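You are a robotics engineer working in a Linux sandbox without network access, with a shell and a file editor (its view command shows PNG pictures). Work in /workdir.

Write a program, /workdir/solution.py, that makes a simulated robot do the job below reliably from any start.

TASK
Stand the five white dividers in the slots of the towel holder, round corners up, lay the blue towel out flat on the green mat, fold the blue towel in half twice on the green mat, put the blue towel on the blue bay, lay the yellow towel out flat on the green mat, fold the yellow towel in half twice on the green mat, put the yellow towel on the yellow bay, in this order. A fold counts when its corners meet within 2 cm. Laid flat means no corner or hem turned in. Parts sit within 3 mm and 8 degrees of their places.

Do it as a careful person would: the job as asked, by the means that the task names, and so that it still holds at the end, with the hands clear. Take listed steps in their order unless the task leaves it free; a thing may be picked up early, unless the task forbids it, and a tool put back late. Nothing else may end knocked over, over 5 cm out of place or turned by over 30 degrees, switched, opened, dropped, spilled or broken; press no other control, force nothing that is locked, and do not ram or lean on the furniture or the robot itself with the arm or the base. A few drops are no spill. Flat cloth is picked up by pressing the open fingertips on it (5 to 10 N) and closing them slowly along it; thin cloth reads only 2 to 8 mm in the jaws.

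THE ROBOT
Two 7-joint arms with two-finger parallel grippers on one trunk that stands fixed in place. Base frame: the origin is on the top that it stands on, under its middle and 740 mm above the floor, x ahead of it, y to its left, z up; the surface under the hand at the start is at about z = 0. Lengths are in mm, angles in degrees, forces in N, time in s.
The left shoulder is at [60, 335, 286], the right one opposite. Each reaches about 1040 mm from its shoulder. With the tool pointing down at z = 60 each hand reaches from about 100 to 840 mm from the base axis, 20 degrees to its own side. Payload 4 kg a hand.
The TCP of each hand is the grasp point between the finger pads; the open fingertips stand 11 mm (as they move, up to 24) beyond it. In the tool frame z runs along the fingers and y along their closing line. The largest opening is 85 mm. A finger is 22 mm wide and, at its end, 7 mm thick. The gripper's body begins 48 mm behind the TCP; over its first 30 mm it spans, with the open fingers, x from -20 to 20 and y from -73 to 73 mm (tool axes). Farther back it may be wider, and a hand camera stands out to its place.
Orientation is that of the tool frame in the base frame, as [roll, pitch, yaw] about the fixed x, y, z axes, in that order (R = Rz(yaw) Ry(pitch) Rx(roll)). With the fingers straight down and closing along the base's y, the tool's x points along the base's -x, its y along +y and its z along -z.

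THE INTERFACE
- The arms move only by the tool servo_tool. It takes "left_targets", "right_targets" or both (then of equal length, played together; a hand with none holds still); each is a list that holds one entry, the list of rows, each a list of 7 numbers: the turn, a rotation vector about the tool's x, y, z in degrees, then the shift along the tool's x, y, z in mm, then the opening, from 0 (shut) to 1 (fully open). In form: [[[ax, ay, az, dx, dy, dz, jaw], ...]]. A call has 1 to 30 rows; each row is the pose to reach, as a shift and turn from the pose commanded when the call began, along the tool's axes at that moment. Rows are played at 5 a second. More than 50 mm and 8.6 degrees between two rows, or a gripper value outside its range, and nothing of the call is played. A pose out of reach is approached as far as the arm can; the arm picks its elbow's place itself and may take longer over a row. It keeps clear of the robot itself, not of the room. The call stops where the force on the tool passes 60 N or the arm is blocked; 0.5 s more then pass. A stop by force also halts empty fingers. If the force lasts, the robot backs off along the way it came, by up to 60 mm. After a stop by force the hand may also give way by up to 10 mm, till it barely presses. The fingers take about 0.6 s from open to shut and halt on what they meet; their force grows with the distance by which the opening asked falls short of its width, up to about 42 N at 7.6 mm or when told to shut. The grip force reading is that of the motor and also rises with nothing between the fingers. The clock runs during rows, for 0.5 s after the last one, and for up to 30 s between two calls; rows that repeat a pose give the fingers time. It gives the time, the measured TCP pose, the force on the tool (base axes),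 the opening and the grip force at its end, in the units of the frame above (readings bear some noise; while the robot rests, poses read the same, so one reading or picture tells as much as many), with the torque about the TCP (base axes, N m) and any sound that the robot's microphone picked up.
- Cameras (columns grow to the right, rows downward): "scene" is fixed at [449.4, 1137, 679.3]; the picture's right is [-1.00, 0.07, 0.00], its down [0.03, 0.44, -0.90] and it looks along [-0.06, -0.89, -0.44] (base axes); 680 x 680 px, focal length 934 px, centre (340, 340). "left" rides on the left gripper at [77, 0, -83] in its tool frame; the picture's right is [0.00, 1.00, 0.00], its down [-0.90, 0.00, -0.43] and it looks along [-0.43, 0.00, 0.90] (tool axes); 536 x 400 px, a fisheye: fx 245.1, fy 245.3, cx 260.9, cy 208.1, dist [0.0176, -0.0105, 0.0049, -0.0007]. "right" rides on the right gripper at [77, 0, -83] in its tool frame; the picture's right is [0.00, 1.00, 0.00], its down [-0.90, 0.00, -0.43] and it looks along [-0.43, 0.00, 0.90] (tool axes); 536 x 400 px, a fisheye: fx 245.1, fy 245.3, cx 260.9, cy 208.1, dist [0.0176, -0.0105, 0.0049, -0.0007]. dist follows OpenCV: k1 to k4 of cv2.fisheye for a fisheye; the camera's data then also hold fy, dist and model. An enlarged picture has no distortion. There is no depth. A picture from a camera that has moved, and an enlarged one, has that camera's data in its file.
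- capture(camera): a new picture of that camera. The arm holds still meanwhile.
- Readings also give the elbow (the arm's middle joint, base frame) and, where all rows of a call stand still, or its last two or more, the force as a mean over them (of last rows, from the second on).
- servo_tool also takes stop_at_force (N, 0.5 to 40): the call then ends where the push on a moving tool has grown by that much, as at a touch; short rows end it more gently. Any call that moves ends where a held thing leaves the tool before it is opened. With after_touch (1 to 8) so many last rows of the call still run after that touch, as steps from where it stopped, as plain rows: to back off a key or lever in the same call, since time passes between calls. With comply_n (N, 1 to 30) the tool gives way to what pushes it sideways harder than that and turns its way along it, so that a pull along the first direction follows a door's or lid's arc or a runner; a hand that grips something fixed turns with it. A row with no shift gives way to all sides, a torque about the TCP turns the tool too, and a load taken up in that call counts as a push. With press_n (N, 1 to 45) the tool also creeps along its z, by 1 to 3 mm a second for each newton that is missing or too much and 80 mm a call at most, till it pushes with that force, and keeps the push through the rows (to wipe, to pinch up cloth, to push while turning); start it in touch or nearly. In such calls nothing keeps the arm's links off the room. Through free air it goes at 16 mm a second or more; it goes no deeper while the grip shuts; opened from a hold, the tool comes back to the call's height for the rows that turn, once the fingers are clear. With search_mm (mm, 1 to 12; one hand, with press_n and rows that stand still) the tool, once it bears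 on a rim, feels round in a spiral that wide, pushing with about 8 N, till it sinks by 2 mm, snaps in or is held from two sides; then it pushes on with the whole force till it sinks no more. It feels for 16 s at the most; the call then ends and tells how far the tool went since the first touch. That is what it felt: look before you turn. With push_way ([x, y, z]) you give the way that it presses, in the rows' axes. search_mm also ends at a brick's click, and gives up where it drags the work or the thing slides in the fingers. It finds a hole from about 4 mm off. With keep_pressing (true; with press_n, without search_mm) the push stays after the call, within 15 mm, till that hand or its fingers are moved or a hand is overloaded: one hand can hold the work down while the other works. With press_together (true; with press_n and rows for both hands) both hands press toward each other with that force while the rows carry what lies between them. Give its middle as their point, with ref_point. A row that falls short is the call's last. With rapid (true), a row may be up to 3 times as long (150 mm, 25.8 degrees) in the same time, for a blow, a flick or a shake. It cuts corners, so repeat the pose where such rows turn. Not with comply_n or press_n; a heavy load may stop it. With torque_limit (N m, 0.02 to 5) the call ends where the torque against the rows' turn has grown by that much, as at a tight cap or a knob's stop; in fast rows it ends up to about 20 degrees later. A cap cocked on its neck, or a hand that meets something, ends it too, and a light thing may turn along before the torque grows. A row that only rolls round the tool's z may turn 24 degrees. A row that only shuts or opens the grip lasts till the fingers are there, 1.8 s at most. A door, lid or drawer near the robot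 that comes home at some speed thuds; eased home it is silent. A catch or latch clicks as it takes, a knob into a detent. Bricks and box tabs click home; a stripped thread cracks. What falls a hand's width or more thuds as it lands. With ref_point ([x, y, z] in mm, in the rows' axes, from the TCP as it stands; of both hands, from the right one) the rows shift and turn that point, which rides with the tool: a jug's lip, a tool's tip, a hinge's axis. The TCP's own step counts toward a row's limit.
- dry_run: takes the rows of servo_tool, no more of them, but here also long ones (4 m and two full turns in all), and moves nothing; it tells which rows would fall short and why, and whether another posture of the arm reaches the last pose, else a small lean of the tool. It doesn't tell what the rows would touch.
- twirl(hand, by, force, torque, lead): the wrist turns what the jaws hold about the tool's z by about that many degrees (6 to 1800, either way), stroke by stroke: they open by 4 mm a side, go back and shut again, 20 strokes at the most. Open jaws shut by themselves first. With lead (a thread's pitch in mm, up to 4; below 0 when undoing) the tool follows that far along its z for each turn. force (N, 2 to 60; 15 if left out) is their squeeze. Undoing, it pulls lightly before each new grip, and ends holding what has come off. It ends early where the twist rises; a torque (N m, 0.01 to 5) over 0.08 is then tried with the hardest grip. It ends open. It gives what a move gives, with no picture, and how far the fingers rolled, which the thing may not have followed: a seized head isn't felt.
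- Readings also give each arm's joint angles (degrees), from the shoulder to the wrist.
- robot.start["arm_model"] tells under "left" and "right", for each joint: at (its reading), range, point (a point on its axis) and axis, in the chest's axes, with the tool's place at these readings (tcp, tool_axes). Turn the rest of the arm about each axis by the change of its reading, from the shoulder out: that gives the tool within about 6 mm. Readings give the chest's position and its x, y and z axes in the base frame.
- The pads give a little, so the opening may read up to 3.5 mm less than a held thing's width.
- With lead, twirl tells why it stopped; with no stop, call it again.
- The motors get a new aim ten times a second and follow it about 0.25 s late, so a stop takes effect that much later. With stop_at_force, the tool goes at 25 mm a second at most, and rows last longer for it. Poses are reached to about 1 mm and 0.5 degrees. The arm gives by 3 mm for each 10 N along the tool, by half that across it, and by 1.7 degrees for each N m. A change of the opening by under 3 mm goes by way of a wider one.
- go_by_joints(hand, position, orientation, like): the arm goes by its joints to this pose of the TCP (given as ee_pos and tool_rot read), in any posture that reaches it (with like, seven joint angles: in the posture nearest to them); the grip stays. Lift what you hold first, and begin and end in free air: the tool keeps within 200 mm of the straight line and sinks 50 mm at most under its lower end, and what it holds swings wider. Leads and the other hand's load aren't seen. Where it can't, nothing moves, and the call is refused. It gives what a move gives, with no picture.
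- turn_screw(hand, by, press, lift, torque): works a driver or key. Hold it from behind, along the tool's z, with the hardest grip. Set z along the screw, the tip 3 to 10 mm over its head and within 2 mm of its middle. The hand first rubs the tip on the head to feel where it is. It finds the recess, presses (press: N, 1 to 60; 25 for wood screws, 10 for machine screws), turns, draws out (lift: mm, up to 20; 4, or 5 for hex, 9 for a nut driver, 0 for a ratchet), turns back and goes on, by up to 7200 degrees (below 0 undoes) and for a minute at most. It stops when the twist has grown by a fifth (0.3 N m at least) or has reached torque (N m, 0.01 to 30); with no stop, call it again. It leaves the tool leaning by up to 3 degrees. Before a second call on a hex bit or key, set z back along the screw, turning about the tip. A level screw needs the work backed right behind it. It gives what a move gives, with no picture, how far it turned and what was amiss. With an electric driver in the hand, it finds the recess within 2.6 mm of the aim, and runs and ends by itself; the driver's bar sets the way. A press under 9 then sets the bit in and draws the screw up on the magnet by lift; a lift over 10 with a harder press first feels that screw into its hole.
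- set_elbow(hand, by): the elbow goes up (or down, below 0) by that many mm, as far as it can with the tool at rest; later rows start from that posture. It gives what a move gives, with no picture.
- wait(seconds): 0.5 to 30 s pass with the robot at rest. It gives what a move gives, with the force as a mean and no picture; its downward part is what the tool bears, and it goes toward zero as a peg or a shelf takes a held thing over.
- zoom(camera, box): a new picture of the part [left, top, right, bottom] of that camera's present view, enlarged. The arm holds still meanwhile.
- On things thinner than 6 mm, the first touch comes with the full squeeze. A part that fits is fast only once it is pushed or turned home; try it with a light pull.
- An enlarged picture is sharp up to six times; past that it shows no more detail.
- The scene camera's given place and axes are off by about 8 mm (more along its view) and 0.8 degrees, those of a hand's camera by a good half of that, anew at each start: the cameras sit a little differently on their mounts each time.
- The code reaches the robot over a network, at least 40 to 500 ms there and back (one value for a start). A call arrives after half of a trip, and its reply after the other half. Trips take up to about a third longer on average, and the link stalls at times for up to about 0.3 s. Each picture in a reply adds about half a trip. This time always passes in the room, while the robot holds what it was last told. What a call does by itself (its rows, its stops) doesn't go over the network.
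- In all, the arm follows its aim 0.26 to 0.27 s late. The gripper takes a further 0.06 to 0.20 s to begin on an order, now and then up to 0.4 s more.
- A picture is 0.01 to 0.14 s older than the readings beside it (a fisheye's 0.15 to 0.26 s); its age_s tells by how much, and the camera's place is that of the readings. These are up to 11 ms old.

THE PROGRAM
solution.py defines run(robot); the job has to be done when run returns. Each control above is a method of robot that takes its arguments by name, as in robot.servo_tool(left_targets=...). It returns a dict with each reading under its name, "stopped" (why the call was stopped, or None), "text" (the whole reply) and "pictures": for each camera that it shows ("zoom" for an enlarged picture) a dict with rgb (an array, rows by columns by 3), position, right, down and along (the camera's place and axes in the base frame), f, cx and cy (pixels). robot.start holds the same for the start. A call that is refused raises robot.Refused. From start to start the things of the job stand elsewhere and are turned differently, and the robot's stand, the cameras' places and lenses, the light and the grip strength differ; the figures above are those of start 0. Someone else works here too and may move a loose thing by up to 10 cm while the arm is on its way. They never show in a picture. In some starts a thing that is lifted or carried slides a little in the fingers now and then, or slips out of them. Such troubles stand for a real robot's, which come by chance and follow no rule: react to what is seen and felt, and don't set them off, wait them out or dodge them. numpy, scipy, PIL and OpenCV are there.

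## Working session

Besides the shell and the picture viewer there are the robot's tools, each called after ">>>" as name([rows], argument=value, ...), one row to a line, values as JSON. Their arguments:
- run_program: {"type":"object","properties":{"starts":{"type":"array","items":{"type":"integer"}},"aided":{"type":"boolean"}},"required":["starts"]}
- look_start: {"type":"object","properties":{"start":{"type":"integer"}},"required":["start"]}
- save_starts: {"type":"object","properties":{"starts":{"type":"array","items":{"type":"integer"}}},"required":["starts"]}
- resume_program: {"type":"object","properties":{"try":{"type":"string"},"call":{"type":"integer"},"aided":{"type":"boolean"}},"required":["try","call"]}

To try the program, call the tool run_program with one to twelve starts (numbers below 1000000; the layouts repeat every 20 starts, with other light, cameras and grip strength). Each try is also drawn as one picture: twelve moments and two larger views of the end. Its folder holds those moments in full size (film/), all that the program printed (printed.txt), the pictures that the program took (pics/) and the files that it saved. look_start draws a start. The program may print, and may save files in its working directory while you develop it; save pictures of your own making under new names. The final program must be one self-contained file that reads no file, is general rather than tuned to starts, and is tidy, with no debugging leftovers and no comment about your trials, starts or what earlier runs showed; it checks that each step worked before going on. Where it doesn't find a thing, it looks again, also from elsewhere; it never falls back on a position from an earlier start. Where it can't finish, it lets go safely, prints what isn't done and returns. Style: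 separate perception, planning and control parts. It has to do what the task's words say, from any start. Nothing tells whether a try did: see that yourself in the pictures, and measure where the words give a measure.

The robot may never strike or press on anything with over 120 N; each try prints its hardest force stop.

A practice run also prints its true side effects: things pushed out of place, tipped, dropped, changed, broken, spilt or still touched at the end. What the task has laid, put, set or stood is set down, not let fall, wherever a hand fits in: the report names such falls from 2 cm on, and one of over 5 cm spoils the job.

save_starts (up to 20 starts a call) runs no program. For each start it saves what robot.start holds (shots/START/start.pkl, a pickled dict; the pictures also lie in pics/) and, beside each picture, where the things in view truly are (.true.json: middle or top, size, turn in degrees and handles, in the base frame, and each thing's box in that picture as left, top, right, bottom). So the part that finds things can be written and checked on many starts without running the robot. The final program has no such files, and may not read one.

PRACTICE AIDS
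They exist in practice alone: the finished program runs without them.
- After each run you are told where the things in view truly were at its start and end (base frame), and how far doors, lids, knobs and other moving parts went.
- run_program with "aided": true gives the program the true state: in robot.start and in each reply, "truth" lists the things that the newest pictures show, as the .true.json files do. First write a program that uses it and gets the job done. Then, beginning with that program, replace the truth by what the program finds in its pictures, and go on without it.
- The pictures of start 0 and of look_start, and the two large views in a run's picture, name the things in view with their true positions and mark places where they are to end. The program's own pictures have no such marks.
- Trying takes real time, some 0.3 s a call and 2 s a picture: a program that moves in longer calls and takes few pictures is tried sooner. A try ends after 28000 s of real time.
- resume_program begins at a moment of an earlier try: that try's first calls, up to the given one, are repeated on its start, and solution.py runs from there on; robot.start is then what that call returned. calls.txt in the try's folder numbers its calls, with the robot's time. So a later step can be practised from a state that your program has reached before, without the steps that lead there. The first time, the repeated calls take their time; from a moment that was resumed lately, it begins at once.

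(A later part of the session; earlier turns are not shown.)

```bash
cd /workdir && cat src/c_planning.py src/d_control.py
```

```text
# ---------------------------------------------------------------------------------------------
# Planning
# ---------------------------------------------------------------------------------------------

DIVIDER_HELD = 72.0      # from the TCP down to the lower edge of a freshly gripped divider
DIVIDER_JAW = 26.0       # fits between the dividers in their stand


@dataclass
class Pinch:
    """How to take up an edge: how deep, how hard to press and how far the fingers lean at most."""
    layers: int
    depth: float
    press: float
    lean: float


CORNER_PINCH = Pinch(1, 42.0, 8.0, 5.0)
END_PINCH = Pinch(2, 38.0, 8.0, 10.0)
STACK_PINCH = Pinch(4, 60.0, 7.0, 20.0)
CORNER_LAID = 42.0
BEYOND = {'left': 4.0, 'right': 9.0}
LAY_LEAN, LAY_RISE = 25.0, 12.0
FOLD_SHIFT = 12.0
END_LAID = 27.0
END_BIAS = 0.42
STACK_WAY, STACK_BIAS = 180.0, 26.0
ARC = 0.38
SKIM, SKIM_FOLD = 1.5, 1
BAY_TOUCH, BAY_END, BAY_Z = 66.0, -14.0, 30.0
RELEASE = ((4, 32, 50), (4, 32, 50), (-30, 38, 50))
TRAIL = (*[(-180, 310)] * 5, (-120, 245), (78, 72))


def yaw_for(hand, xy, yaw, wanted, period=180.0):
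    """Among the yaws that repeat with this period, the nearest to `wanted` that the wrist allows."""
    middle = heading(xy - SHOULDER[hand][:2]) + 180.0 * SIDE[hand]
    options = nearest_angle(yaw, middle, period) + period * np.array([-1, 0, 1])
    best = min(options, key=lambda y: (max(abs(y - middle), WRIST_RANGE), abs(y - wanted)))
    return np.clip(best, middle - WRIST_RANGE, middle + WRIST_RANGE)


def within_reach(hand, q):
    """Lean the hand about its fingertips where the wrist would come too near its shoulder."""
    tip = np.array([0.0, 0.0, tip_reach(q[JAW])])
    place = q[XYZ] + tool_axes(q) @ tip
    toward = unit(SHOULDER[hand][:2] - q[XY])
    for _ in range(6):
        wrist = q[XYZ] - WRIST_TO_TCP * tool_axes(q)[:, 2]
        lack = WRIST_NEAREST - length(wrist - SHOULDER[hand])
        if lack < 0.5:
            break
        lean = q[LEAN] + toward * np.degrees(lack / WRIST_TO_TCP)
        q = pose_with(tip, place[:2], place[2], q[YAW], q[JAW], lean)
    return q


def rows_through(start, waypoints, step):
    """Rows that lead the hands together through waypoints, each a dict of hand to pose."""
    rows, here = [], dict(start)
    for waypoint in waypoints:
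        there = {**here, **waypoint}
        count = 1
        for hand in there:
            change = there[hand] - here[hand]
            turn = np.hypot(change[YAW], length(change[LEAN]))
            turn += 0.4 * min(abs(change[YAW]), length(change[LEAN]))
            count = max(count, length(change[XYZ]) / step, turn / 7.6, abs(change[JAW]) / 12.0)
        for share in np.linspace(0.0, 1.0, int(np.ceil(count)) + 1)[1:]:
            rows.append({h: here[h] + (there[h] - here[h]) * share for h in there})
        here = there
    return rows


def together(paths):
    """Waypoints from equally long lists of poses, one list for each hand."""
    return [dict(zip(paths, poses)) for poses in zip(*paths.values())]


def rest_pose(hand):
    return pose(SHOULDER[hand][:2] + [400.0, 50.0 * SIDE[hand]], 270.0, 135.0 * SIDE[hand], OPEN)


def overhead_pose(mount, xy, height, yaw, pitch=13.0, jaw=OPEN):
    """The camera straight above a place, pitched so that the open fingers stay out of the way."""
    return pose_with(mount.place, xy, height, yaw, jaw, pitch * way(yaw + 180))


def calibration_poses(hand, mount, mat):
    """Views of the mat that differ in place, height and yaw."""
    side = SIDE[hand]
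    views = ((0, 190, 430, 90, 4), (60, -60, 290, 120, 25), (-40, 20, 440, 180, 10),
             (130, 30, 330, 200, 30), (0, 120, 400, 270, 25), (10, -90, 380, 250, 20))
    return [overhead_pose(mount, mat.origin + [x, y * side], z, yaw * side, pitch)
            for x, y, z, yaw, pitch in views]


def divider_pose(frame, bottom, jaw, tilt=0.0, shift=0.0):
    """The hand on a divider whose +x bottom corner is at this height, that end tilted down."""
    corner = np.array([DIVIDER_LENGTH / 2, 0.0, DIVIDER_HELD])
    return pose_with(corner, frame.world([DIVIDER_LENGTH / 2 + shift, 0.0]), bottom,
                     frame.angle - 180.0, jaw, -tilt * way(frame.angle))


@dataclass
class Hold:
    """A hand at a point of a towel's edge, its jaws closing along the way into the cloth."""
    edge: np.ndarray
    inward: float
    yaw: float

    def finger_at(self, finger, depth, z, jaw, lean=0.0):
        """The inner (+1) or outer (-1) fingertip this far inside the edge, leaning inward."""
        side = finger * np.sign(way(self.yaw + 90) @ way(self.inward))
        tip = np.array([0.0, side * jaw / 2, tip_reach(jaw)])
        return pose_with(tip, self.edge + depth * way(self.inward), z, self.yaw, jaw,
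                         lean * way(self.inward))


def pinch_path(hold, pinch):
    """The inner fingertip rests on the cloth while the outer one slides in under the edge."""
    top, path = pinch.layers * LAYER, []
    for jaw in np.r_[np.ones(3), np.linspace(1.0, 0.0, 15), np.zeros(2)] * (pinch.depth + 10.0):
        gap = max(jaw, top - LAYER)
        lean = min(pinch.lean, np.degrees(np.arcsin(0.8 * top / (gap + FINGER_THICKNESS))))
        path.append(altered(hold.finger_at(1, pinch.depth, top + 1, gap, lean), jaw=jaw))
    return path


def laying_path(hold, depth, layers_below):
    """Lay a held edge down leaning, open, and draw the lower finger out from under it."""
    z = layers_below * LAYER + FINGER_THICKNESS * np.sin(np.radians(LAY_LEAN)) + LAY_RISE
    return [hold.finger_at(-1, inside, z + rise, jaw, LAY_LEAN) for inside, rise, jaw in
            ((depth, 3, 0.0), (depth - 3, 0, 30.0), (depth - 6, 0, 30.0), (-10, 3, 30.0))]


def smoothing_path(hold, layers):
    """Stroke outward just over a laid edge, which takes out the curl that the jaws have left."""
    z = layers * LAYER + SKIM
    return [hold.finger_at(1, inside, z + rise, jaw) for inside, rise, jaw in
            ((15, 30, 30.0), (55, 30, 0.0), (55, 0, 0.0), (50, 0, 0.0), (-12, 0, 0.0), (-12, 25, 0.0))]


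def abreast(track, x, z, width, yaws):
    """Both hands, shut, side by side across a track."""
    return {hand: pose(track.world([x, SIDE[hand] * width / 2]), z, yaws[hand], 0.0) for hand in HANDS}


def arc(start, end):
    """The way of an edge that is folded over: low enough not to drag the half that stays."""
    span = length(end[XY] - start[XY])
    shares = (1 - np.cos(np.linspace(0.0, np.pi, 25)[1:])) / 2
    heights = np.abs(np.sin(np.pi * shares)) ** 0.8
    return [altered(start + (end - start) * share, rise=ARC * span * height)
            for share, height in zip(shares, heights)]


def has_room(rim, holder):
    """Whether a hand can pinch at a place of a towel's rim without touching the holder."""
    hand = [(x, y) for x in (-55.0, 10.0, 80.0) for y in (-28.0, 28.0)]
    return off_board(rim.world(hand), holder).min() > 0


def cloth_side(corner, other_end):
    """+1 or -1 by the side the cloth lies on if an edge can run from a corner to a place, else 0."""
    spread = nearest_angle(corner.angle - heading(other_end - corner.origin), 0.0)
    return int(np.sign(spread)) if 10 < abs(spread) < 72 else 0


def free_edge(cloth, ahead, holder):
    """The corners of an edge that lies free from end to end, one for each hand; or None."""
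    edges = []
    for left, right in permutations([c for c in cloth.corners() if has_room(c, holder)], 2):
        edge = Frame(left.origin, heading(right.origin - left.origin))
        span, side = length(right.origin - left.origin), cloth_side(left, right.origin)
        askew = abs(nearest_angle(edge.angle + 90 - ahead, 0.0))
        if askew < 75 and -42 < span - TOWEL_SIDE < 15 and side * cloth_side(right, left.origin) < 0:
            bow = max(abs(edge.local(cloth.rim(left.origin, side * run).origin)[1])
                      for run in range(20, int(span), 20))
            doubt = left.doubt + right.doubt + abs(span - TOWEL_SIDE) / 10 + bow / 4
            if doubt < 11:
                edges.append((doubt + askew / 30 - 1.5 * side, {"left": left, "right": right}))
    return min(edges, key=lambda edge: edge[0])[1] if edges else None


def quad_corner(quad, index):
    """The frame of a quadrangle's corner, facing inward."""
    sides = unit(quad[[index - 1, (index + 1) % 4]] - quad[index])
    return Frame(quad[index], heading(sides.sum(axis=0)))


def rim_beside_tail(kite, held):
    """A place on the rim well off the diagonal that runs from the held corner to the far one."""
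    tail = length(kite.points - held).argmax()
    rim = kite.points.take(tail + np.arange(220), axis=0, mode="wrap")
    aside = -Frame(rim[0], heading(held - rim[0])).local(rim)[:, 1]
    return kite.rim(rim[np.argmax(aside >= min(72.0, aside.max() - 22))])


def hold_on(hand, rim, wanted_yaw, period=180.0):
    return Hold(rim.origin, rim.angle, yaw_for(hand, rim.origin, rim.angle - 90, wanted_yaw, period))


# ---------------------------------------------------------------------------------------------
# Control
# ---------------------------------------------------------------------------------------------

class Arms:
    """The two arms with their grippers and cameras."""

    def __init__(self, robot):
        self.robot = robot
        self.reading = robot.start
        self.jaw = {hand: min(OPEN, self.opening(hand)) for hand in HANDS}
        self.lens = {hand: robot.start["pictures"][hand] for hand in HANDS}
        self.mount = {}
        for hand, lens in self.lens.items():
            q = self.pose(hand)
            camera = np.column_stack([lens["right"], lens["down"], lens["along"]])
            self.mount[hand] = Mount(tool_axes(q).T @ (lens["position"] - q[XYZ]),
                                     tool_axes(q).T @ camera)

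    def pose(self, hand):
        tcp = np.array(self.reading[f"{hand}_ee_pos"], float)
        axes = Rotation.from_euler("xyz", self.reading[f"{hand}_tool_rot"], degrees=True)
        wrist = self.reading[f"{hand}_joint angles"][6]
        yaw_near = heading(tcp - SHOULDER[hand]) + SIDE[hand] * (180.0 - wrist)
        return pose_from_axes(tcp, axes.as_matrix(), yaw_near, self.jaw[hand])

    def opening(self, hand):
        return self.reading[f"{hand}_opening"]

    def holds(self, hand):
        return self.jaw[hand] == 0 and self.opening(hand) > 0.9

    def move(self, waypoints, step=45.0, **options):
        """Go through the waypoints; True if a stop asked for with stop_at_force ended the move."""
        origin = {hand: self.pose(hand) for hand in HANDS if any(hand in w for w in waypoints)}
        rows = rows_through(origin, waypoints, step)
        rows = rows_through(origin, [{h: within_reach(h, q) for h, q in row.items()}
                                     for row in rows], 49.0)
        for first in range(0, len(rows), 30):
            batch = rows[first:first + 30]
            targets = {f"{hand}_targets": [[self._row(origin[hand], row[hand]) for row in batch]]
                       for hand in origin}
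            self.reading = self.robot.servo_tool(**targets, **options)
            origin = batch[-1]
            self.jaw.update({hand: q[JAW] for hand, q in origin.items()})
            stopped = self.reading["stopped"]
            if stopped and "stop_at_force" in options and "force" in stopped:
                return True
            if stopped:
                raise Setback(stopped)
        slack = 30.0 if "press_n" in options else 15.0
        for hand, goal in origin.items():
            if length(self.pose(hand)[XYZ] - goal[XYZ]) > slack:
                raise Setback(f"the {hand} hand fell short of its goal")
        return False

    def go(self, hand, *poses, **options):
        return self.move([{hand: q} for q in poses], **options)

    def travel(self, goals, height=TRAVEL_Z, **options):
        """Go to the goals, over whatever stands on the table."""
        paths = {}
        for hand, goal in goals.items():
            here = self.pose(hand)
            twisted = abs(self.reading[f"{hand}_joint angles"][2]) > 30
            if twisted and here[Z] > TRAVEL_Z and not self.holds(hand):
                self._untwist(hand, here)
            paths[hand] = [altered(here, rise=max(0.0, height - here[Z])),
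                           altered(goal, rise=max(0.0, height - goal[Z])), goal]
        self.move(together(paths), **options)

    def settle(self, hand, goal):
        """Take out what a long move has left of its error."""
        for _ in range(2):
            if np.abs(self.pose(hand)[XYZ] - goal[XYZ]).max() > 0.7:
                self.go(hand, goal, goal)

    def rest(self, *hands):
        away = [h for h in hands if length(self.pose(h)[XYZ] - rest_pose(h)[XYZ]) > 20]
        try:
            self.travel({hand: rest_pose(hand) for hand in away})
        except Setback:
            for hand in away:
                self._untwist(hand, rest_pose(hand))

    def look(self, hand, spread=35.0):
        """A view of what lies straight below the hand's camera, about `spread` degrees each way."""
        self.reading = self.robot.wait(seconds=0.5)
        q, lens, mount = self.pose(hand), self.lens[hand], self.mount[hand]
        below = -(tool_axes(q) @ mount.axes)[2]
        off_axis = np.arctan2(length(below[:2]), below[2])
        middle = [lens["cx"], lens["cy"]] + lens["f"] * off_axis * unit(below[:2])
        size = np.array(lens["rgb"].shape[1::-1])
        half = min(lens["f"] * np.radians(spread), size.min() / 2)
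        middle = np.clip(middle, half, size - half)
        box = [int(round(edge)) for edge in (*(middle - half), *(middle + half))]
        return View(self.robot.zoom(camera=hand, box=box)["pictures"]["zoom"], q, mount)

    def look_from(self, hand, xy, height, yaw=None, spread=35.0):
        yaw = 135.0 * SIDE[hand] if yaw is None else yaw
        jaw, clear = (0.0, TRAVEL_Z) if self.holds(hand) else (OPEN, 130.0)
        self.travel({hand: overhead_pose(self.mount[hand], xy, height, yaw, jaw=jaw)}, height=clear)
        return self.look(hand, spread)

    def _untwist(self, hand, goal):
        """Go to a pose by the joints, ending with the elbow straight over the arm."""
        joints = self.reading[f"{hand}_joint angles"]
        azimuth = heading(goal[XYZ] - SHOULDER[hand])
        wrist = 180.0 - SIDE[hand] * (goal[YAW] - azimuth)
        like = [-SIDE[hand] * azimuth, 20.0, 0.0, np.clip(joints[3], 60.0, 120.0), 0.0, 70.0, wrist]
        orientation = Rotation.from_matrix(tool_axes(goal)).as_euler("xyz", degrees=True)
        with suppress(self.robot.Refused):
            self.reading = self.robot.go_by_joints(
                hand=hand, position=goal[XYZ].tolist(), orientation=orientation.tolist(),
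                like=[float(angle) for angle in like])

    @staticmethod
    def _row(origin, q):
        back = tool_axes(origin).T
        turn = Rotation.from_matrix(back @ tool_axes(q)).as_rotvec(degrees=True)
        shift = back @ (q[XYZ] - origin[XYZ])
        return [float(v) for v in (*turn, *shift, np.clip(q[JAW] / OPEN, 0.0, 1.0))]
```

```bash
cd /workdir && cat src/b_perception.py
```

```text
# ---------------------------------------------------------------------------------------------
# Perception
# ---------------------------------------------------------------------------------------------

@dataclass
class Mount:
    """A hand camera's place and axes (right, down, along as columns) in its tool's frame."""
    place: np.ndarray
    axes: np.ndarray

    def corrected(self, error):
        turn = Rotation.from_rotvec(error[3:6], degrees=True).as_matrix()
        return Mount(self.place + error[:3], self.axes @ turn)


@dataclass
class Plan:
    """A picture redrawn to scale on a level plane; rows run along the frame's y."""
    rgb: np.ndarray
    seen: np.ndarray
    frame: Frame
    xs: np.ndarray
    ys: np.ndarray

    def world(self, pixels):
        step = self.xs[1] - self.xs[0]
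        return self.frame.world(np.asarray(pixels) * step + [self.xs[0], self.ys[0]])

    def places(self):
        return self.frame.world(np.dstack(np.meshgrid(self.xs, self.ys)))


class View:
    """An undistorted picture of a hand camera, placed by the pose of its tool."""

    def __init__(self, picture, hand_pose, mount):
        self.rgb = without_cast(picture["rgb"].astype(np.float32))
        self.focal = picture["f"]
        self.centre = np.array([picture["cx"], picture["cy"]])
        self.pose = hand_pose
        self.eye, self.axes = self.camera(mount)
        self.seen = self._beside_gripper()

    def camera(self, mount):
        tool = tool_axes(self.pose)
        return self.pose[XYZ] + tool @ mount.place, tool @ mount.axes

    def pixels(self, points):
        local = (points - self.eye) @ self.axes
        return self.centre + self.focal * local[..., :2] / np.maximum(local[..., 2:], 1.0)

    def on_level(self, pixels, z, mount=None):
        eye, axes = self.camera(mount) if mount else (self.eye, self.axes)
        rays = np.c_[(pixels - self.centre) / self.focal, np.ones(len(pixels))] @ axes.T
        return eye[:2] + rays[:, :2] * ((z - eye[2]) / rays[:, 2:])

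    def plan(self, frame, half, z, step=1.0):
        xs, ys = (np.arange(-reach, reach + step / 2, step) for reach in half)
        places = frame.world(np.dstack(np.meshgrid(xs, ys)))
        where = self.pixels(np.dstack([places, np.full(places.shape[:2], z)])).astype(np.float32)
        seen = cv2.remap(self.seen, where, None, cv2.INTER_NEAREST) > 0
        return Plan(cv2.remap(self.rgb, where, None, cv2.INTER_LINEAR), seen, frame, xs, ys)

    def _beside_gripper(self):
        pad, tip = self.pose[JAW] / 2, tip_reach(self.pose[JAW])
        finger = [(14, pad - 3, tip + 4), (14, pad + 12, tip + 4),
                  (16, pad - 3, tip - 42), (16, pad + 20, tip - 42)]
        links = [(21, pad - 2, tip - 40), (21, pad + 24, tip - 40), (23, 74, -90), (23, 0, -90)]
        palm = [(22, 0, -58), (22, 40, -58), (42, 0, -110), (42, 42, -110)]
        seen = np.zeros(self.rgb.shape[:2], np.uint8)
        seen[2:-2, 2:-2] = 1
        for part in (finger, links, palm):
            for side in (1, -1):
                points = np.array([(x * s, y * side, z) for x, y, z in part for s in (1, -1)])
                pixels = self.pixels(self.pose[XYZ] + points @ tool_axes(self.pose).T)
                cv2.fillConvexPoly(seen, cv2.convexHull(np.round(pixels).astype(np.int32)), 0)
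        return seen


def chroma(rgb):
    """Red and blue against green, as logarithms, which shade leaves as they are."""
    logs = np.log(rgb + 2.0)
    return logs[..., 0] - logs[..., 1], logs[..., 2] - logs[..., 1]


def without_cast(rgb):
    """The picture with its colours scaled so that the table is grey."""
    small = cv2.resize(rgb, (96, 96), interpolation=cv2.INTER_AREA)
    red, blue = chroma(small)
    grey = (np.hypot(red - 0.06, blue + 0.06) < 0.17) & (small[..., 1] > 70)
    if grey.mean() < 0.03:
        return rgb
    return rgb * np.exp([-np.median(red[grey]), 0, -np.median(blue[grey])]).astype(np.float32)


def has_colour(rgb, colour):
    red, blue = chroma(rgb)
    tests = {"green": (red < -0.2) & (blue < 0.0),
             "blue": (blue > 0.13) & (red < -0.12),
             "yellow": (blue < -0.55) & (red > -0.2) & (red < 0.02 - 0.35 * blue),
             "wood": (red > 0.07) & (blue < -0.12) & (blue > -0.5),
             "grey": np.hypot(red, blue) < 0.13}
    return tests[colour] & (rgb.max(axis=-1) > 20)


def colour_mask(picture, colour):
    return has_colour(cv2.GaussianBlur(picture.rgb, (0, 0), 1.0), colour) & (picture.seen > 0)


def outlines(mask, least_area):
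    """The outer contours of a mask's patches in pixels, the largest first."""
    found = cv2.findContours(mask.astype(np.uint8), cv2.RETR_EXTERNAL, cv2.CHAIN_APPROX_NONE)[0]
    found = sorted(found, key=cv2.contourArea, reverse=True)
    return [c[:, 0].astype(np.float32) for c in found if cv2.contourArea(c) >= least_area]


def morphed(mask, operation, size):
    disc = cv2.getStructuringElement(cv2.MORPH_ELLIPSE, (size, size))
    return cv2.morphologyEx(mask.astype(np.uint8), operation, disc) > 0


def bounding_box(points, angle_near=0.0):
    """The frame and the size of the smallest rectangle round the points."""
    middle, _, angle = cv2.minAreaRect(points.astype(np.float32))
    frame = Frame(np.array(middle), nearest_angle(angle, angle_near, 90.0))
    return frame, np.ptp(frame.local(points), axis=0)


def colour_border(view, inside, outside):
    """Where one colour meets another in a view, to a fraction of a pixel."""
    found = [np.zeros((0, 2))]
    steps = np.linspace(-4.0, 4.0, 17)
    for contour in outlines(colour_mask(view, inside), 500):
        along = unit(np.roll(contour, -4, axis=0) - np.roll(contour, 4, axis=0))
        outward = np.c_[-along[:, 1], along[:, 0]]
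        where = (contour[:, None] + outward[:, None] * steps[:, None]).astype(np.float32)
        profile = cv2.remap(view.rgb, where, None, cv2.INTER_LINEAR)
        first, last = profile[:, :2].mean(axis=1), profile[:, -2:].mean(axis=1)
        change = first - last
        share = np.einsum("nkc,nc->nk", profile - last[:, None], change)
        share /= length(change)[:, None] ** 2 + 1e-6
        offset = (share[:, 1:] + share[:, :-1]).mean(axis=1) * 4.0 - 4.0
        clean = has_colour(first, inside) & has_colour(last, outside)
        clean &= cv2.remap(view.seen, where, None, cv2.INTER_NEAREST).all(axis=1)
        found.append((contour + outward * offset[:, None])[clean][::3])
    return np.vstack(found)


def overview(view, z):
    return view.plan(Frame(view.eye[:2]), (460, 460), z, step=2.0)


def find_mat(views):
    """The mat's rough frame and size from the green in these views."""
    points = []
    for view in views:
        plan = overview(view, 0.0)
        points += [plan.world(c) for c in outlines(colour_mask(plan, "green"), 2500)[:1]]
    return bounding_box(np.vstack(points)) if points else None


def calibrate(views, mount, mat, size):
    """Fit a camera's mount together with the mat's frame and size to the mat's edges."""
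    borders = [colour_border(view, "green", "grey") for view in views]
    if sum(len(border) > 60 for border in borders) < 3:
        raise Setback("too little of the mat's edge is in view")

    def misfit(x):
        frame, trial = Frame(x[6:8], x[8]), mount.corrected(x)
        edge = [box_distance(frame.local(view.on_level(border, 0.0, trial)), x[9:])
                for view, border in zip(views, borders)]
        return np.concatenate(edge + [x[:3] / 20, x[3:6] / 3])

    x = np.r_[np.zeros(6), mat.origin, mat.angle, size]
    for scale in (8.0, 2.0, 0.5):
        fit = least_squares(misfit, x, loss="cauchy", f_scale=scale)
        x = fit.x
    if np.median(np.abs(fit.fun)) > 0.8:
        raise Setback("the views of the mat do not agree")
    return mount.corrected(x), Frame(x[6:8], x[8]), x[9:]


def find_holder(view):
    """The holder's frame, from a blue and a yellow patch that lie side by side in wood."""
    plan = overview(view, HOLDER_FLOOR)
    middles = {colour: [bounding_box(plan.world(c))[0].origin
                        for c in outlines(colour_mask(plan, colour), 2000)] for colour in BAYS}
    for blue in middles["blue"]:
        for yellow in middles["yellow"]:
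            if abs(length(blue - yellow) - 2 * BAYS["blue"][1]) < 40:
                holder = fit_holder(view, Frame((blue + yellow) / 2, heading(blue - yellow) - 90))
                if holder:
                    return holder
    return None


def fit_holder(view, guess):
    """The holder's frame fitted to the edges of its painted bays, or None if they do not fit."""
    edges = {colour: view.on_level(colour_border(view, colour, "wood"), HOLDER_FLOOR)
             for colour in BAYS}
    if sum(map(len, edges.values())) < 80:
        return None

    def in_bays(x):
        return np.vstack([Frame(x[:2], x[2]).local(edges[c]) - BAYS[c] for c in BAYS])

    x = np.r_[guess.origin, guess.angle]
    for scale in (10.0, 2.0, 0.5):
        fit = least_squares(lambda x: box_distance(in_bays(x), BAY_PAINT), x,
                            loss="cauchy", f_scale=scale)
        x = fit.x
    fitting = np.abs(fit.fun) < 1.5
    on_sides = (np.abs(in_bays(x)) - BAY_PAINT / 2).argmax(axis=1)[fitting]
    if fitting.mean() < 0.6 or np.bincount(on_sides, minlength=2).min() < 20:
        return None
    return Frame(x[:2], x[2])


def find_stand(view):
    """The frame of the black divider stand, with x along its slots and away from the robot."""
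    plan = overview(view, 2 * STAND_FLOOR)
    smooth = cv2.GaussianBlur(plan.rgb, (0, 0), 1.0)
    bright = smooth.max(axis=2)
    table = np.percentile(bright[colour_mask(plan, "grey")], 70)
    dark = (bright < 0.55 * table) & (np.hypot(*chroma(smooth)) < 0.25) & plan.seen
    dark = morphed(morphed(dark, cv2.MORPH_OPEN, 3), cv2.MORPH_CLOSE, 21)
    for contour in outlines(dark, 4000):
        frame, size = bounding_box(plan.world(contour))
        if size.min() > 120 and size.max() < 235:
            within = box_distance(frame.local(plan.places()), size) < -15
            slope_y, slope_x = np.gradient(bright)
            across = np.degrees(np.angle(((slope_x + 1j * slope_y)[within] ** 2).sum())) / 2
            return Frame(frame.origin, nearest_angle(across + 90, 0.0, 180.0))
    return None


def white_band(profile, ys, table):
    """The two sides of the white band nearest the middle of a colour profile, or None."""
    white = ndimage.gaussian_filter1d(profile[:, 2], 1.0)
    slope = np.gradient(white)
    bands = []
    for rise in find_peaks(slope, 0.02 * table)[0]:
        for fall in find_peaks(-slope, 0.02 * table)[0]:
            if not 4.0 < ys[fall] - ys[rise] < 20.0 or rise < 8 or fall > len(ys) - 9:
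                continue
            inside = white[rise + 4:fall - 3].min()
            contrast = inside - max(white[rise - 8:rise - 3].mean(), white[fall + 4:fall + 9].mean())
            tint = np.hypot(*chroma(profile[rise + 4:fall - 3].mean(axis=0)))
            if inside > 0.62 * table and contrast > 0.1 * table and tint < 0.2:
                bands.append((ys[rise], ys[fall]))
    return min(bands, key=lambda band: abs(sum(band)), default=None)


def find_top_edge(view, guess, z):
    """The frame of an upright divider near a guess, seen edge-on from above its +x end."""
    step = 0.25
    plan = view.plan(guess, (115, 27), z, step)
    white, table = plan.rgb[..., 2], np.median(view.rgb[..., 1])
    bands = {x: white_band(plan.rgb[:, np.abs(plan.xs - x) < 5].mean(axis=1), plan.ys, table)
             for x in range(-15, 60, 10)}
    stations = [x for x, band in bands.items() if band]
    if len(stations) < 6:
        return None
    middles = [np.mean(bands[x]) for x in stations]
    line = tuple(siegelslopes(middles, stations))
    if np.median(np.abs(np.polyval(line, stations) - middles)) > 0.6:
        return None
    rows = (np.polyval(line, plan.xs) - plan.ys[0]) / step
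    along = ndimage.map_coordinates(ndimage.uniform_filter(white, (11, 1)),
                                    [rows, np.arange(len(rows))], order=1, mode="nearest")
    fall = -ndimage.gaussian_filter1d(along, 2.0, order=1)
    beyond = (plan.xs > 55) & plan.seen[len(plan.ys) // 2]
    darker = plan.xs[beyond & (along < 0.66 * np.median(along[np.abs(plan.xs - 35) < 20]))]
    if len(darker):
        beyond &= np.abs(plan.xs - darker[0]) < 5
    edge = guess.child(0.0, line[1], np.degrees(np.arctan(line[0])))
    end = edge.world([plan.xs[(fall * beyond).argmax()], 0.0])
    end = view.on_level(view.pixels(np.array([[*end, z]])), z - DIVIDER_RADIUS)[0]
    return edge.child(edge.local(end)[0] - DIVIDER_LENGTH / 2, 0.0)


@dataclass
class Corner(Frame):
    """A tip of a towel's outline, facing inward; the less its doubt, the more like a true corner."""
    doubt: float = 0.0


class Cloth:
    """A towel's outline on the table: points 1 mm apart, counter-clockwise."""

    def __init__(self, plan, contour):
        points = plan.world(contour)
        hidden = morphed(~plan.seen, cv2.MORPH_DILATE, 9)
        hidden[[0, -1]] = hidden[:, [0, -1]] = True
        hidden = hidden[contour[:, 1].astype(int), contour[:, 0].astype(int)]
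        self.area = cv2.contourArea(points.astype(np.float32), oriented=True)
        if self.area < 0:
            points, hidden, self.area = points[::-1], hidden[::-1], -self.area
        points = ndimage.gaussian_filter1d(points, 1.2, axis=0, mode="wrap")
        run = np.r_[0.0, np.cumsum(length(np.diff(points, axis=0)))]
        even = np.arange(0.0, run[-1])
        self.points = np.c_[np.interp(even, run, points[:, 0]), np.interp(even, run, points[:, 1])]
        self.hidden = np.interp(even, run, hidden) > 0
        moments = cv2.moments(self.points.astype(np.float32))
        self.middle = np.array([moments["m10"], moments["m01"]]) / moments["m00"]

    def corners(self):
        """The outline's sharp outward points, the most corner-like first."""
        ahead = unit(np.roll(self.points, -12, axis=0) - self.points)
        behind = unit(self.points - np.roll(self.points, 12, axis=0))
        turn = np.degrees(np.angle((ahead @ [1, 1j]) / (behind @ [1, 1j] + 1e-9)))
        peaks = (turn == ndimage.maximum_filter1d(turn, 31, mode="wrap")) & (turn > 35)
        peaks &= ~ndimage.maximum_filter1d(self.hidden, 61, mode="wrap")
        return sorted(map(self._corner, np.flatnonzero(peaks)), key=lambda c: c.doubt)

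    def _corner(self, index):
        tip = self.points[index]
        sides, bends, gaps = [], [], []
        for sense in (1, -1):
            side = self.points.take(index + sense * np.arange(4, 42), axis=0, mode="wrap")
            direction = np.linalg.svd(side - side.mean(axis=0))[2][0]
            direction *= np.sign(direction @ (side[-1] - side[0]))
            normal = np.array([-direction[1], direction[0]])
            sides.append(heading(direction))
            bends.append(np.std(side @ normal))
            gaps.append(abs((tip - side.mean(axis=0)) @ normal))
        angle = (sides[1] - sides[0]) % 360
        doubt = abs(angle - 85) / 15 + max(bends) + max(gaps) / 3
        return Corner(tip, sides[0] + angle / 2, doubt)

    def rim(self, near, onward=0):
        """The outline's point so many mm on from a place, and the way into the cloth there."""
        index = length(self.points - near).argmin() + int(onward)
        before, here, after = self.points.take(index + np.array([-16, 0, 16]), axis=0, mode="wrap")
        return Frame(here, heading(after - before) + 90)

    def quad(self, angle):
        """The outline's four outermost points: near right, far right, far left, near left."""
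        frame, _ = bounding_box(self.points, angle)
        local = frame.local(self.points)
        return self.points[[(local @ d).argmax() for d in ((-1, -1), (1, -1), (1, 1), (-1, 1))]]

    def is_neat(self, folds, angle):
        """Whether this is the outline of the towel lying flat, or evenly folded so many times."""
        _, size = bounding_box(self.points, angle)
        quad = self.quad(angle)
        wanted = TOWEL_SIDE / np.array([(1, 1), (2, 1), (2, 2)][folds])
        diagonals = length(quad[:2] - quad[2:]) - length(wanted)
        excess, share = size - wanted, self.area / wanted.prod()
        print("neat", folds, excess, diagonals, share * 100)
        if folds:
            return excess.min() > -10 and excess.max() < 15 and diagonals.min() > -25 and share > 0.88
        return np.abs(excess).max() < 14 and diagonals.min() > -19 and share > 0.955


def find_cloth(view, colour, z, holder=None):
    """The largest patch of a towel's colour in a view, leaving out the holder if one is given."""
    reach = min(400.0, view.eye[2])
    plan = view.plan(Frame(view.eye[:2]), (reach, reach), z)
    mask = colour_mask(plan, colour)
    if holder:
        mask &= off_board(plan.places(), holder) > 0
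    found = outlines(morphed(mask, cv2.MORPH_OPEN, 3), 2500)
    return Cloth(plan, found[0]) if found else None
```

```bash
cd /workdir && ls dev | tr '\n' ' '; echo; cat dev/build.py; cat dev/harness.py 2>/dev/null; cat dev/fd.py; cat dev/r.sh dev/l.sh dev/mk_res.py
```

```text
_res.py base.py build.py cal011.pkl cal_test.py cal_test2.py cal_test3.py cal_test4.py ed.py fd.py fs.py harness.py l.sh mk_res.py o_end.py o_kite.py o_pair.py off.py ptest.py pw.sh r.sh sheet.py show.sh src_v22 src_v23 tw.py util.py v.py x_away.py x_away2.py x_carry.py x_carry2.py x_chain.py x_closed.py x_cycle.py x_drag.py x_fold2.py x_iron.py x_page.py x_pinch.py x_pinch2.py x_post.py x_side.py x_soft.py x_tuck.py 
"""build.py final | build.py '<variants dict>' [extra file]"""
import sys, glob, pickle
src = "".join(open(f).read() for f in sorted(glob.glob('/workdir/src/[a-e]_*.py')))
if sys.argv[1] != 'final':
    S = {}
    for i in range(20):
        s = pickle.load(open(f'/workdir/shots/{i}/start.pkl', 'rb')); S[i] = list(s['left_ee_pos']) + list(s['right_ee_pos'])
    src += open('/workdir/dev/harness.py').read() + f"\n_STARTS = {S!r}\n_VARIANTS = {sys.argv[1]}\n"
    for f in sys.argv[2:]: src += open(f).read()
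compile(src, 'solution.py', 'exec')
open('/workdir/solution.py', 'w').write(src)


# ======================= development harness (not part of the final program) ====================
import builtins, pickle, sys, time, traceback
np.set_printoptions(precision=1, suppress=True, linewidth=250, legacy="1.25")
_LOG = []
def _fmt(a):
    if isinstance(a, (float, np.floating)): return "%.1f" % a
    if isinstance(a, (list, tuple, np.ndarray)): return "[" + " ".join(_fmt(v) for v in a) + "]"
    if hasattr(a, "__dataclass_fields__"): return _fmt([getattr(a, k) for k in a.__dataclass_fields__])
    return str(a)
def print(*a):
    with open("log.txt", "a") as f: builtins.print("#", len(_LOG), *map(_fmt, a), file=f)
class _Robot:
    def __init__(self, robot):
        self._r = robot; self.start = robot.start; self.Refused = robot.Refused; self.hook = None
    def __getattr__(self, name):
        def call(**kw):
            st = [f.name for f in traceback.extract_stack()[:-1] if f.filename == traceback.extract_stack()[-1].filename]
            where = "/".join(n for n in st if n not in ("run", "move", "go", "_run", "<lambda>"))
            if self.hook: kw = self.hook(self._r, name, kw, where) or kw
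            r = getattr(self._r, name)(**kw)
            keep = {k: v for k, v in r.items() if k not in ("pictures", "text")}
            keep["pictures"] = {c: {k: v for k, v in p.items() if k != "rgb"} for c, p in r.get("pictures", {}).items()}
            extra = [l for l in r["text"].split("\n") if not l.startswith(("left_", "right_", "chest", "clock", "left joints", "right joints", "hardest", "stops so")) and "as much as was asked" not in l and "times;" not in l and l != "taken"]
            _LOG.append((name, where, kw, keep))
            if extra: print("NOTE", where, extra)
            return r
        return call
_real_run = run
def run(robot):
    t0 = time.time()
    key = min(_STARTS, key=lambda k: np.linalg.norm(np.subtract(_STARTS[k], robot.start["left_ee_pos"] + robot.start["right_ee_pos"])))
    var = {**_VARIANTS.get("all", {}), **_VARIANTS.get(key, {})}
    print("variant", key, var); globals().update({k: Pinch(*v) if k.endswith('PINCH') else v for k, v in var.items()})
    wrapped = _Robot(robot)
    try:
        globals().get("_custom_run", _real_run)(wrapped)
    except Exception:
        print("CRASH", traceback.format_exc())
    finally:
        print("real", time.time() - t0)
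        pickle.dump((_LOG, {k: v for k, v in robot.start.items()}), open("calls.pk", "wb"))
"""fold data: list of dicts per towel"""
import sys, glob, re, numpy as np
sys.path.insert(0,'/workdir/dev'); from v import *
sp=lambda c:np.linalg.norm(c[:,None,:2]-c[None,:,:2],axis=2).max()
def data(run):
    out=[]
    for d in sorted(glob.glob(f'/workdir/runs/{int(run):03d}_*'),key=lambda d:int(d.split('start')[-1])):
        log=calls(d)[0]; last={}; stage=prev=None; T=None; steps=''
        var=open(d+'/log.txt').readline().split(' ',4)[-1].strip()
        for n,(name,where,kw,r) in enumerate(log,1):
            if name=='zoom':
                for t in r.get('truth') or []:
                    if 'own_corners' in t: last[t['name'].split()[0]]=(np.array(t['own_corners']),np.array(t['centre']),n)
                if T and '_put_away' in where and 'bay0' not in T: T['bay0']=last[col][0][order]
            m=re.search(r'_fold_once|_fold_again|_put_away|_lay_flat|_free_an_edge|_shake_out|_even|_survey',where)
            now=m.group(0) if m else stage
            if now!=stage or n==len(log):
                if now in('_lay_flat','_free_an_edge','_shake_out'): steps+=now[1]
                if now=='_fold_once':
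                    col=min(last,key=lambda k:np.linalg.norm(last[k][1][:2]-[365,60])); c,mid,k=last[col]
                    order=[int(((c-mid)[:,:2]@q).argmax()) for q in ((1,-1),(-1,-1),(-1,1),(1,1))]
                    T=dict(id=d.split('start')[-1]+col[0],var=var,flat=c[order],n={'flat':k},steps=steps,dir=d); out.append(T); steps=''
                key={'_fold_once':'half','_fold_again':'quarter'}.get(prev) if stage=='_survey' else 'bay' if stage=='_put_away' else None
                if key and T: T[key]=last[col][0][order]; T[key+'_mid']=last[col][1]; T['n'][key]=last[col][2]
                prev,stage=stage,now
            if T and 'press_n' in kw and stage in('_fold_once','_fold_again','_put_away'):
                T['w'+stage]=[r[h+'_opening'] for h in('right','left') if h+'_targets' in kw]
    return out

if __name__=='__main__':
    run=sys.argv[1]
    if run=='-': run=sorted(glob.glob('/workdir/runs/*'))[-1].split('/')[-1][:3]
    I=lambda a:' '.join(','.join(str(int(round(x))) for x in r) for r in np.atleast_2d(a))
    D=data(run)
    rel={'half':lambda c:np.array([c[1]-c[0],c[2]-c[3]])[:,:2],'quarter':lambda c:(c[1:]-c[0])[:,:2],'bay0':lambda c:-(c[1:]-c[0])[:,:2],'bay':lambda c:-(c[1:]-c[0])[:,:2]}
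    for var in sorted({T['var'] for T in D}):
        print('==',var); G=[T for T in D if T['var']==var]
        for T in G:
            s=f"{T['id']} {T['steps']} z{int(T['flat'][:,2].max())}"
            if 'half' in T: s+=f" | {I(rel['half'](T['half']))}"
            if 'quarter' in T: s+=f" | q{sp(T['quarter']):.0f}"
            if 'bay' in T: s+=f" w{T['w_put_away'][0]} | {sp(T['bay0']):.0f} > {I(rel['bay'](T['bay']))} ({sp(T['bay']):.0f})"
            print(s)
        for k,f in rel.items():
            a=np.array([f(T[k]) for T in G if k in T and (k=='half' or sp(T[k])<32)])
            if len(a): print('  ',k,'mean',I(a.mean(0)),'sd',I(a.std(0)))
        print('   at',I(np.mean([T['bay_mid'][:2]-[305,-237 if T['id'][-1]=='b' else -433] for T in G if 'bay' in T],0)))
#!/bin/sh
# r.sh script 'V'
cd /workdir; python3 dev/build.py "{\"all\":{\"V\":$2}}" dev/_res.py dev/util.py dev/$1.py
#!/bin/sh
cd /workdir; for d in $(ls -d runs/* | tail -${1:-1}); do echo $d; grep -v -E "neat|real" $d/log.txt | cut -c1-200; done
"""mk_res.py RUN START -> dev/_res.py : scaffold for resumed experiments"""
import sys; sys.path.insert(0,'/workdir/dev')
from off import *
r=Run(sys.argv[1],sys.argv[2])
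m={h:(v.place.tolist(),v.axes.tolist()) for h,v in r.arms.mount.items()}
open('/workdir/dev/_res.py','w').write(f"_MOUNTS={m!r}\n"+'''
def _resume(robot):
    robot.start = {**robot.wait(seconds=0.5), "pictures": {h: robot.capture(camera=h)["pictures"][h] for h in HANDS}}
    arms = Arms(robot); arms.mount = {h: Mount(*map(np.array, v)) for h, v in _MOUNTS.items()}
    table = Table.__new__(Table); table.arms = arms
    table.mat, table.mat_size, table.holder = Frame(np.array([365.0, 60.0])), np.array([340.0, 360.0]), Frame(np.array([305.5, -335.5]))
    return arms, table
''')
```

```bash
cd /workdir && cat dev/util.py; for f in x_side x_post x_tuck x_away2 x_carry2; do echo "--- $f"; cat dev/$f.py | cut -c1-190; done; ls -lt dev/x_* | awk '{print $8,$9}' | tr '\n' ' '
```

```text
def _corners(colour):
    for c in _LOG[::-1]:
        for t in c[3].get("truth") or []:
            if t["name"] == colour + " towel": return np.array(t["own_corners"]), np.array(t["centre"]), t["lies_open"]
def _i(a): return str(np.round(a).astype(int).tolist()).replace(" ", "")
def _spread(c): return int(max(length(a - b) for a in c[:, :2] for b in c[:, :2])), int(max(length(a - b) for a in c for b in c))
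def _peek(arms, hand, point, spread):
    arms.reading = arms.robot.wait(seconds=0.5)
    q, lens, mount = arms.pose(hand), arms.lens[hand], arms.mount[hand]
    d = unit(np.asarray(point) - q[XYZ] - tool_axes(q) @ mount.place) @ (tool_axes(q) @ mount.axes)
    off = np.arctan2(length(d[:2]), d[2])
    middle = [lens["cx"], lens["cy"]] + lens["f"] * off * unit(d[:2])
    size = np.array([536, 400]); half = min(lens["f"] * np.radians(spread), 200)
    middle = np.clip(middle, half, size - half)
    arms.robot.zoom(camera=hand, box=[int(round(e)) for e in (*(middle - half), *(middle + half))])
def _side(arms, hand, point, yaw, spread=22, z=75, back=70):
    arms.travel({hand: pose(np.array(point[:2]) - back * way(yaw), z, yaw, OPEN, 38 * way(yaw))}, height=130.0)
    _peek(arms, hand, point, spread)
def _rel(colour, turned=False):
    c, m, _ = _corners(colour); d = c - c[1]
    if turned: d = np.c_[-d[:, 1], d[:, 0], d[:, 2]] if STACK_WAY == 90 else d * [-1, -1, 1]
    return _i(d[[0, 3, 2]]), _spread(c), "z1", int(c[1, 2])
def _set(var): globals().update({k: Pinch(*v) if k.endswith("PINCH") else v for k, v in var.items()})
def _far(arms, y, spread=32, x=505):
    arms.travel({"left": pose([x + 55, y], 28, 180, OPEN, 20 * way(180))}, height=100.0)
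    _peek(arms, "left", [x, y, 10], spread)
--- x_side
def _far(arms, y, spread=32):
    arms.travel({"left": pose([560, y], 28, 180, OPEN, 20 * way(180))}, height=100.0)
    _peek(arms, "left", [505, y, 10], spread)
def _custom_run(robot):
    _set(V)
    arms, table = _resume(robot)
    towel = Towel(arms, table, "blue"); towel.folds = 1; towel.place = np.array([449.0, 64.0])
    cloth = towel._survey()
    print(_i(_corners("blue")[0]), cloth.quad(0.0))
    _far(arms, 140); _far(arms, 20, 38)
    towel._fold_again(cloth); towel.folds = 2
    cloth = towel._survey(); print("quarter", _i(_corners("blue")[0]))
    _far(arms, 20, 36)
--- x_post
def _custom_run(robot):
    arms = Arms(robot)
    def show(tag, h):
        r = arms.reading; print(tag, h[0], r["clock"], arms.pose(h)[:4], "el", r[f"{h}_elbow"], "j", [int(j) for j in r[f"{h}_joint angles"]])
    def reset(h):
        r = arms.reading; j = list(r[f"{h}_joint angles"])
        like = [-float(heading(arms.pose(h)[XY] - SHOULDER[h][:2])), 20.0, 0.0, j[3], 0.0, j[5], j[6]]
        try:
            arms.reading = robot.go_by_joints(hand=h, position=list(r[f"{h}_ee_pos"]), orientation=list(r[f"{h}_tool_rot"]), like=like)
        except robot.Refused as e: print("refused", e)
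        show("reset", h)
    for h in HANDS:
        s = SIDE[h]
        arms.rest(*HANDS); show("rest", h); reset(h)
        arms.go(h, pose((600, 273 * s), 137, 45 * s, 85)); show("out", h)
        arms.reading = robot.set_elbow(hand=h, by=200); show("elbow", h)
        arms.go(h, pose((284, 335 * s), 466, 45 * s, 85)); show("in", h)
        arms.go(h, pose((200, 80 * s), 450, 90 * s, 85)); show("start", h)
        arms.go(h, pose((620, 80 * s), 150, 90 * s, 85)); show("trail", h)
        arms.reading = robot.set_elbow(hand=h, by=200); show("elbow", h)
        arms.rest(*HANDS); show("rest", h); reset(h)
        arms.go(h, pose((345, 261 * s), 150, 45 * s, 85), pose((380, 150 * s), 466, 45 * s, 85)); show("in2", h)
        arms.go(h, pose((230, -20 * s), 450, 110 * s, 85)); show("start2", h)
        arms.go(h, pose((600, 130 * s), 150, 110 * s, 85)); show("trail2", h)
        arms.go(h, pose((330, 170 * s), 340, 105 * s, 85)); show("hang", h)
        arms.go(h, pose((200, 170 * s), 310, 105 * s, 85)); show("hang", h)
        arms.go(h, pose((490, 170 * s), 130, 135 * s, 85)); show("laid", h)
        arms.rest(*HANDS); show("rest", h); reset(h)
--- x_tuck
def _custom_run(robot):
    arms, table = _resume(robot); hand = "right"
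    for colour in BAYS:
        bay = table.holder.child(*BAYS[colour])
        def show(tag):
            arms.look_from(hand, bay.origin, 300.0, bay.angle - 180, 24.0)
            c = _corners(colour)[0]; print(colour, tag, _i(c[order if tag else slice(None)] - [*bay.origin, 12]), _spread(c)); return c
        c = show(""); order = np.argsort(c[:, 2]); print(order)
        for depth, stop, side, press, angle in V[colour]:
            hold = hold_on(hand, Frame(np.array([c[:, 0].min() - 3, c[:, 1].mean() + side]), angle), -270.0)
            path = []
            for jaw in np.r_[np.full(4, depth + 8), np.arange(depth + 8, depth - stop, -3.2), depth - stop, depth - stop]:
                path.append(hold.finger_at(1, depth, HOLDER_FLOOR + 24, jaw, min(V.get("lean", 0), np.degrees(np.arcsin(min(1, 15 / (jaw + 7)))))))
            arms.travel({hand: altered(path[0], rise=40)}, height=130.0); arms.go(hand, *path[:2], step=12.0)
            arms.go(hand, *path, press_n=press); print("tip z", arms.pose(hand)[Z] - 24 - 12, arms.pose(hand)[LEAN])
            arms.go(hand, altered(arms.pose(hand), rise=50), step=10.0)
            c = show((depth, stop, side, press, angle))
        _side(arms, "right", [270, bay.origin[1] - 30, 20], -40, 20, z=130, back=100)
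--- x_away2
def _turn_pinch(self, holds, pinch):
    arms = self.arms; (hand, hold), = holds.items()
    path = pinch_path(hold, pinch)[:V["n"]]; jaw = path[-1][JAW]
    arms.travel({"left": pose([500, 190], 90, 270, OPEN, 25 * way(270))}, height=130.0)
    def peek(tag): _peek(arms, "left", [490, -20, 25], 16); print(tag, *_rel("blue")[:2], arms.opening(hand), _i(_corners("blue")[1]))
    arms.travel({hand: altered(path[0], rise=40)}, height=130.0); arms.go(hand, *path[:2], step=12.0)
    arms.go(hand, *path, press_n=pinch.press); peek("pushed")
    for stage in V["stages"]:
        arms.go(hand, *[hold.finger_at(-1, d, z, j * jaw, lean) for d, z, j, lean in stage], step=4.0); peek(str(stage[-1]))
    arms.rest("left")
if _VARIANTS["all"]["V"].get("stages"): Towel._pinch = _turn_pinch
def _custom_run(robot):
    _set(V)
    arms, table = _resume(robot)
    colour = V.get("colour", "blue")
    towel = Towel(arms, table, colour); towel.folds = V.get("folds", 2); towel.place = np.array([[375.0, 60], [449, 64], [460.0, -20.0]][towel.folds])
    cloth = towel._survey()
    if towel.folds == 0:
        towel._fold_once(cloth); towel.folds = 1; cloth = towel._survey()
    if towel.folds == 1:
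        towel._fold_again(cloth); towel.folds = 2; cloth = towel._survey()
    print("quarter", *_rel(colour))
    towel._put_away(cloth); print("bay", *_rel(colour, True), _i(_corners(colour)[1]))
    _side(arms, "right", [300, -237, 20], -40, 22, z=130, back=100)
--- x_carry2
def _custom_run(robot):
    P = dict(edge="near", bias=0, depth=45, h=17, most=40, press=5.0, touch=60, end=-12, z=22, shut=0.0); P.update(V)
    arms, table = _resume(robot)
    towel = Towel(arms, table, "blue"); towel.folds = 2; towel.place = np.array([460.0, -20.0])
    cloth = towel._survey(); print("quarter", *_rel("blue"))
    hand, other = ("left", "right") if P["edge"] == "spine" else ("right", "left")
    if P["edge"] == "near": arms.travel({"left": pose([560, 190], 90, 245, OPEN, 25 * way(245))}, height=130.0)
    elif other == "left": arms.travel({"left": pose([655, 150], 90, 228, OPEN, 20 * way(228))}, height=130.0)
    else: arms.travel({"right": pose([640, -170], 120, -220, OPEN, 15 * way(-220))}, height=150.0)
    def peek(tag, z=25, s=19):
        _peek(arms, other, [470, -20, z], s); q = arms.pose(hand)
        print(tag, *_rel("blue")[:2], "tipz", q[Z] - 24, arms.opening(hand), _i(_corners("blue")[1]))
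    box, size = bounding_box(cloth.points, 0.0)
    angle = {"near": 0, "open": 90, "far": 180, "spine": -90, "corner": 135}[P["edge"]]
    hold = hold_on(hand, box.child(0, 0, angle).child(-size[abs(angle) // 90 % 2] / 2, P["bias"]), P.get("yaw", 180.0 * SIDE[hand]))
    if P["edge"] == "corner": hold = hold_on(hand, box.child(size[0] / 2 - 3, -size[1] / 2 + 6, 135), -90.0)
    depth = P["depth"]; path = []
    for jaw in np.r_[np.ones(3), np.linspace(1.0, 0.0, 16), np.zeros(2)] * (depth + 10):
        gap = max(jaw, 18)
        lean = min(P["most"], np.degrees(np.arcsin(P["h"] / (gap + 7))))
        path.append(altered(hold.finger_at(1, depth, 24, gap, lean), jaw=max(jaw, P["shut"])))
    arms.travel({hand: altered(path[0], rise=40)}, height=130.0); arms.go(hand, *path[:2], step=12.0)
    arms.go(hand, *path, press_n=P["press"]); peek("pinched")
    hang = (200 if P["edge"] == "corner" else 145) - depth + 25; L = P.get("lean", lean); j = P["shut"]
    arms.go(hand, hold.finger_at(1, depth + 5, 55, j, lean), step=15.0); peek("lifting", 35)
    arms.go(hand, hold.finger_at(1, hang - 20, hang, j, L), hold.finger_at(1, hang - 20, hang + 10, j, L), step=15.0); peek("hanging", 70, 22)
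    goal = hold
    arms.go(hand, goal.finger_at(1, 130, hang, j, L), step=18.0)
    arms.go(hand, goal.finger_at(1, 120, hang - 20, j, L), goal.finger_at(1, 85, hang - 45, j, L), goal.finger_at(1, depth - 5, P["z"], j, L), step=9.0); peek("laid")
    arms.go(hand, *[goal.finger_at(-1, depth - 15, 9, 45.0, L)] * 2, step=6.0); peek("opened")
    arms.go(hand, goal.finger_at(-1, -20, 9, 45.0, L), goal.finger_at(-1, -30, 90, 45.0, L), step=6.0); peek("out")
00:02 dev/x_closed.py 23:26 dev/x_chain.py 23:12 dev/x_iron.py 23:01 dev/x_side.py 22:21 dev/x_away2.py 22:02 dev/x_tuck.py 21:59 dev/x_page.py 21:56 dev/x_soft.py 21:25 dev/x_pinch2.py 21:01 dev/x_away.py 20:59 dev/x_carry2.py 20:31 dev/x_drag.py 19:38 dev/x_carry.py 18:09 dev/x_fold2.py 16:55 dev/x_cycle.py 16:22 dev/x_pinch.py 16:14 dev/x_post.py 
```

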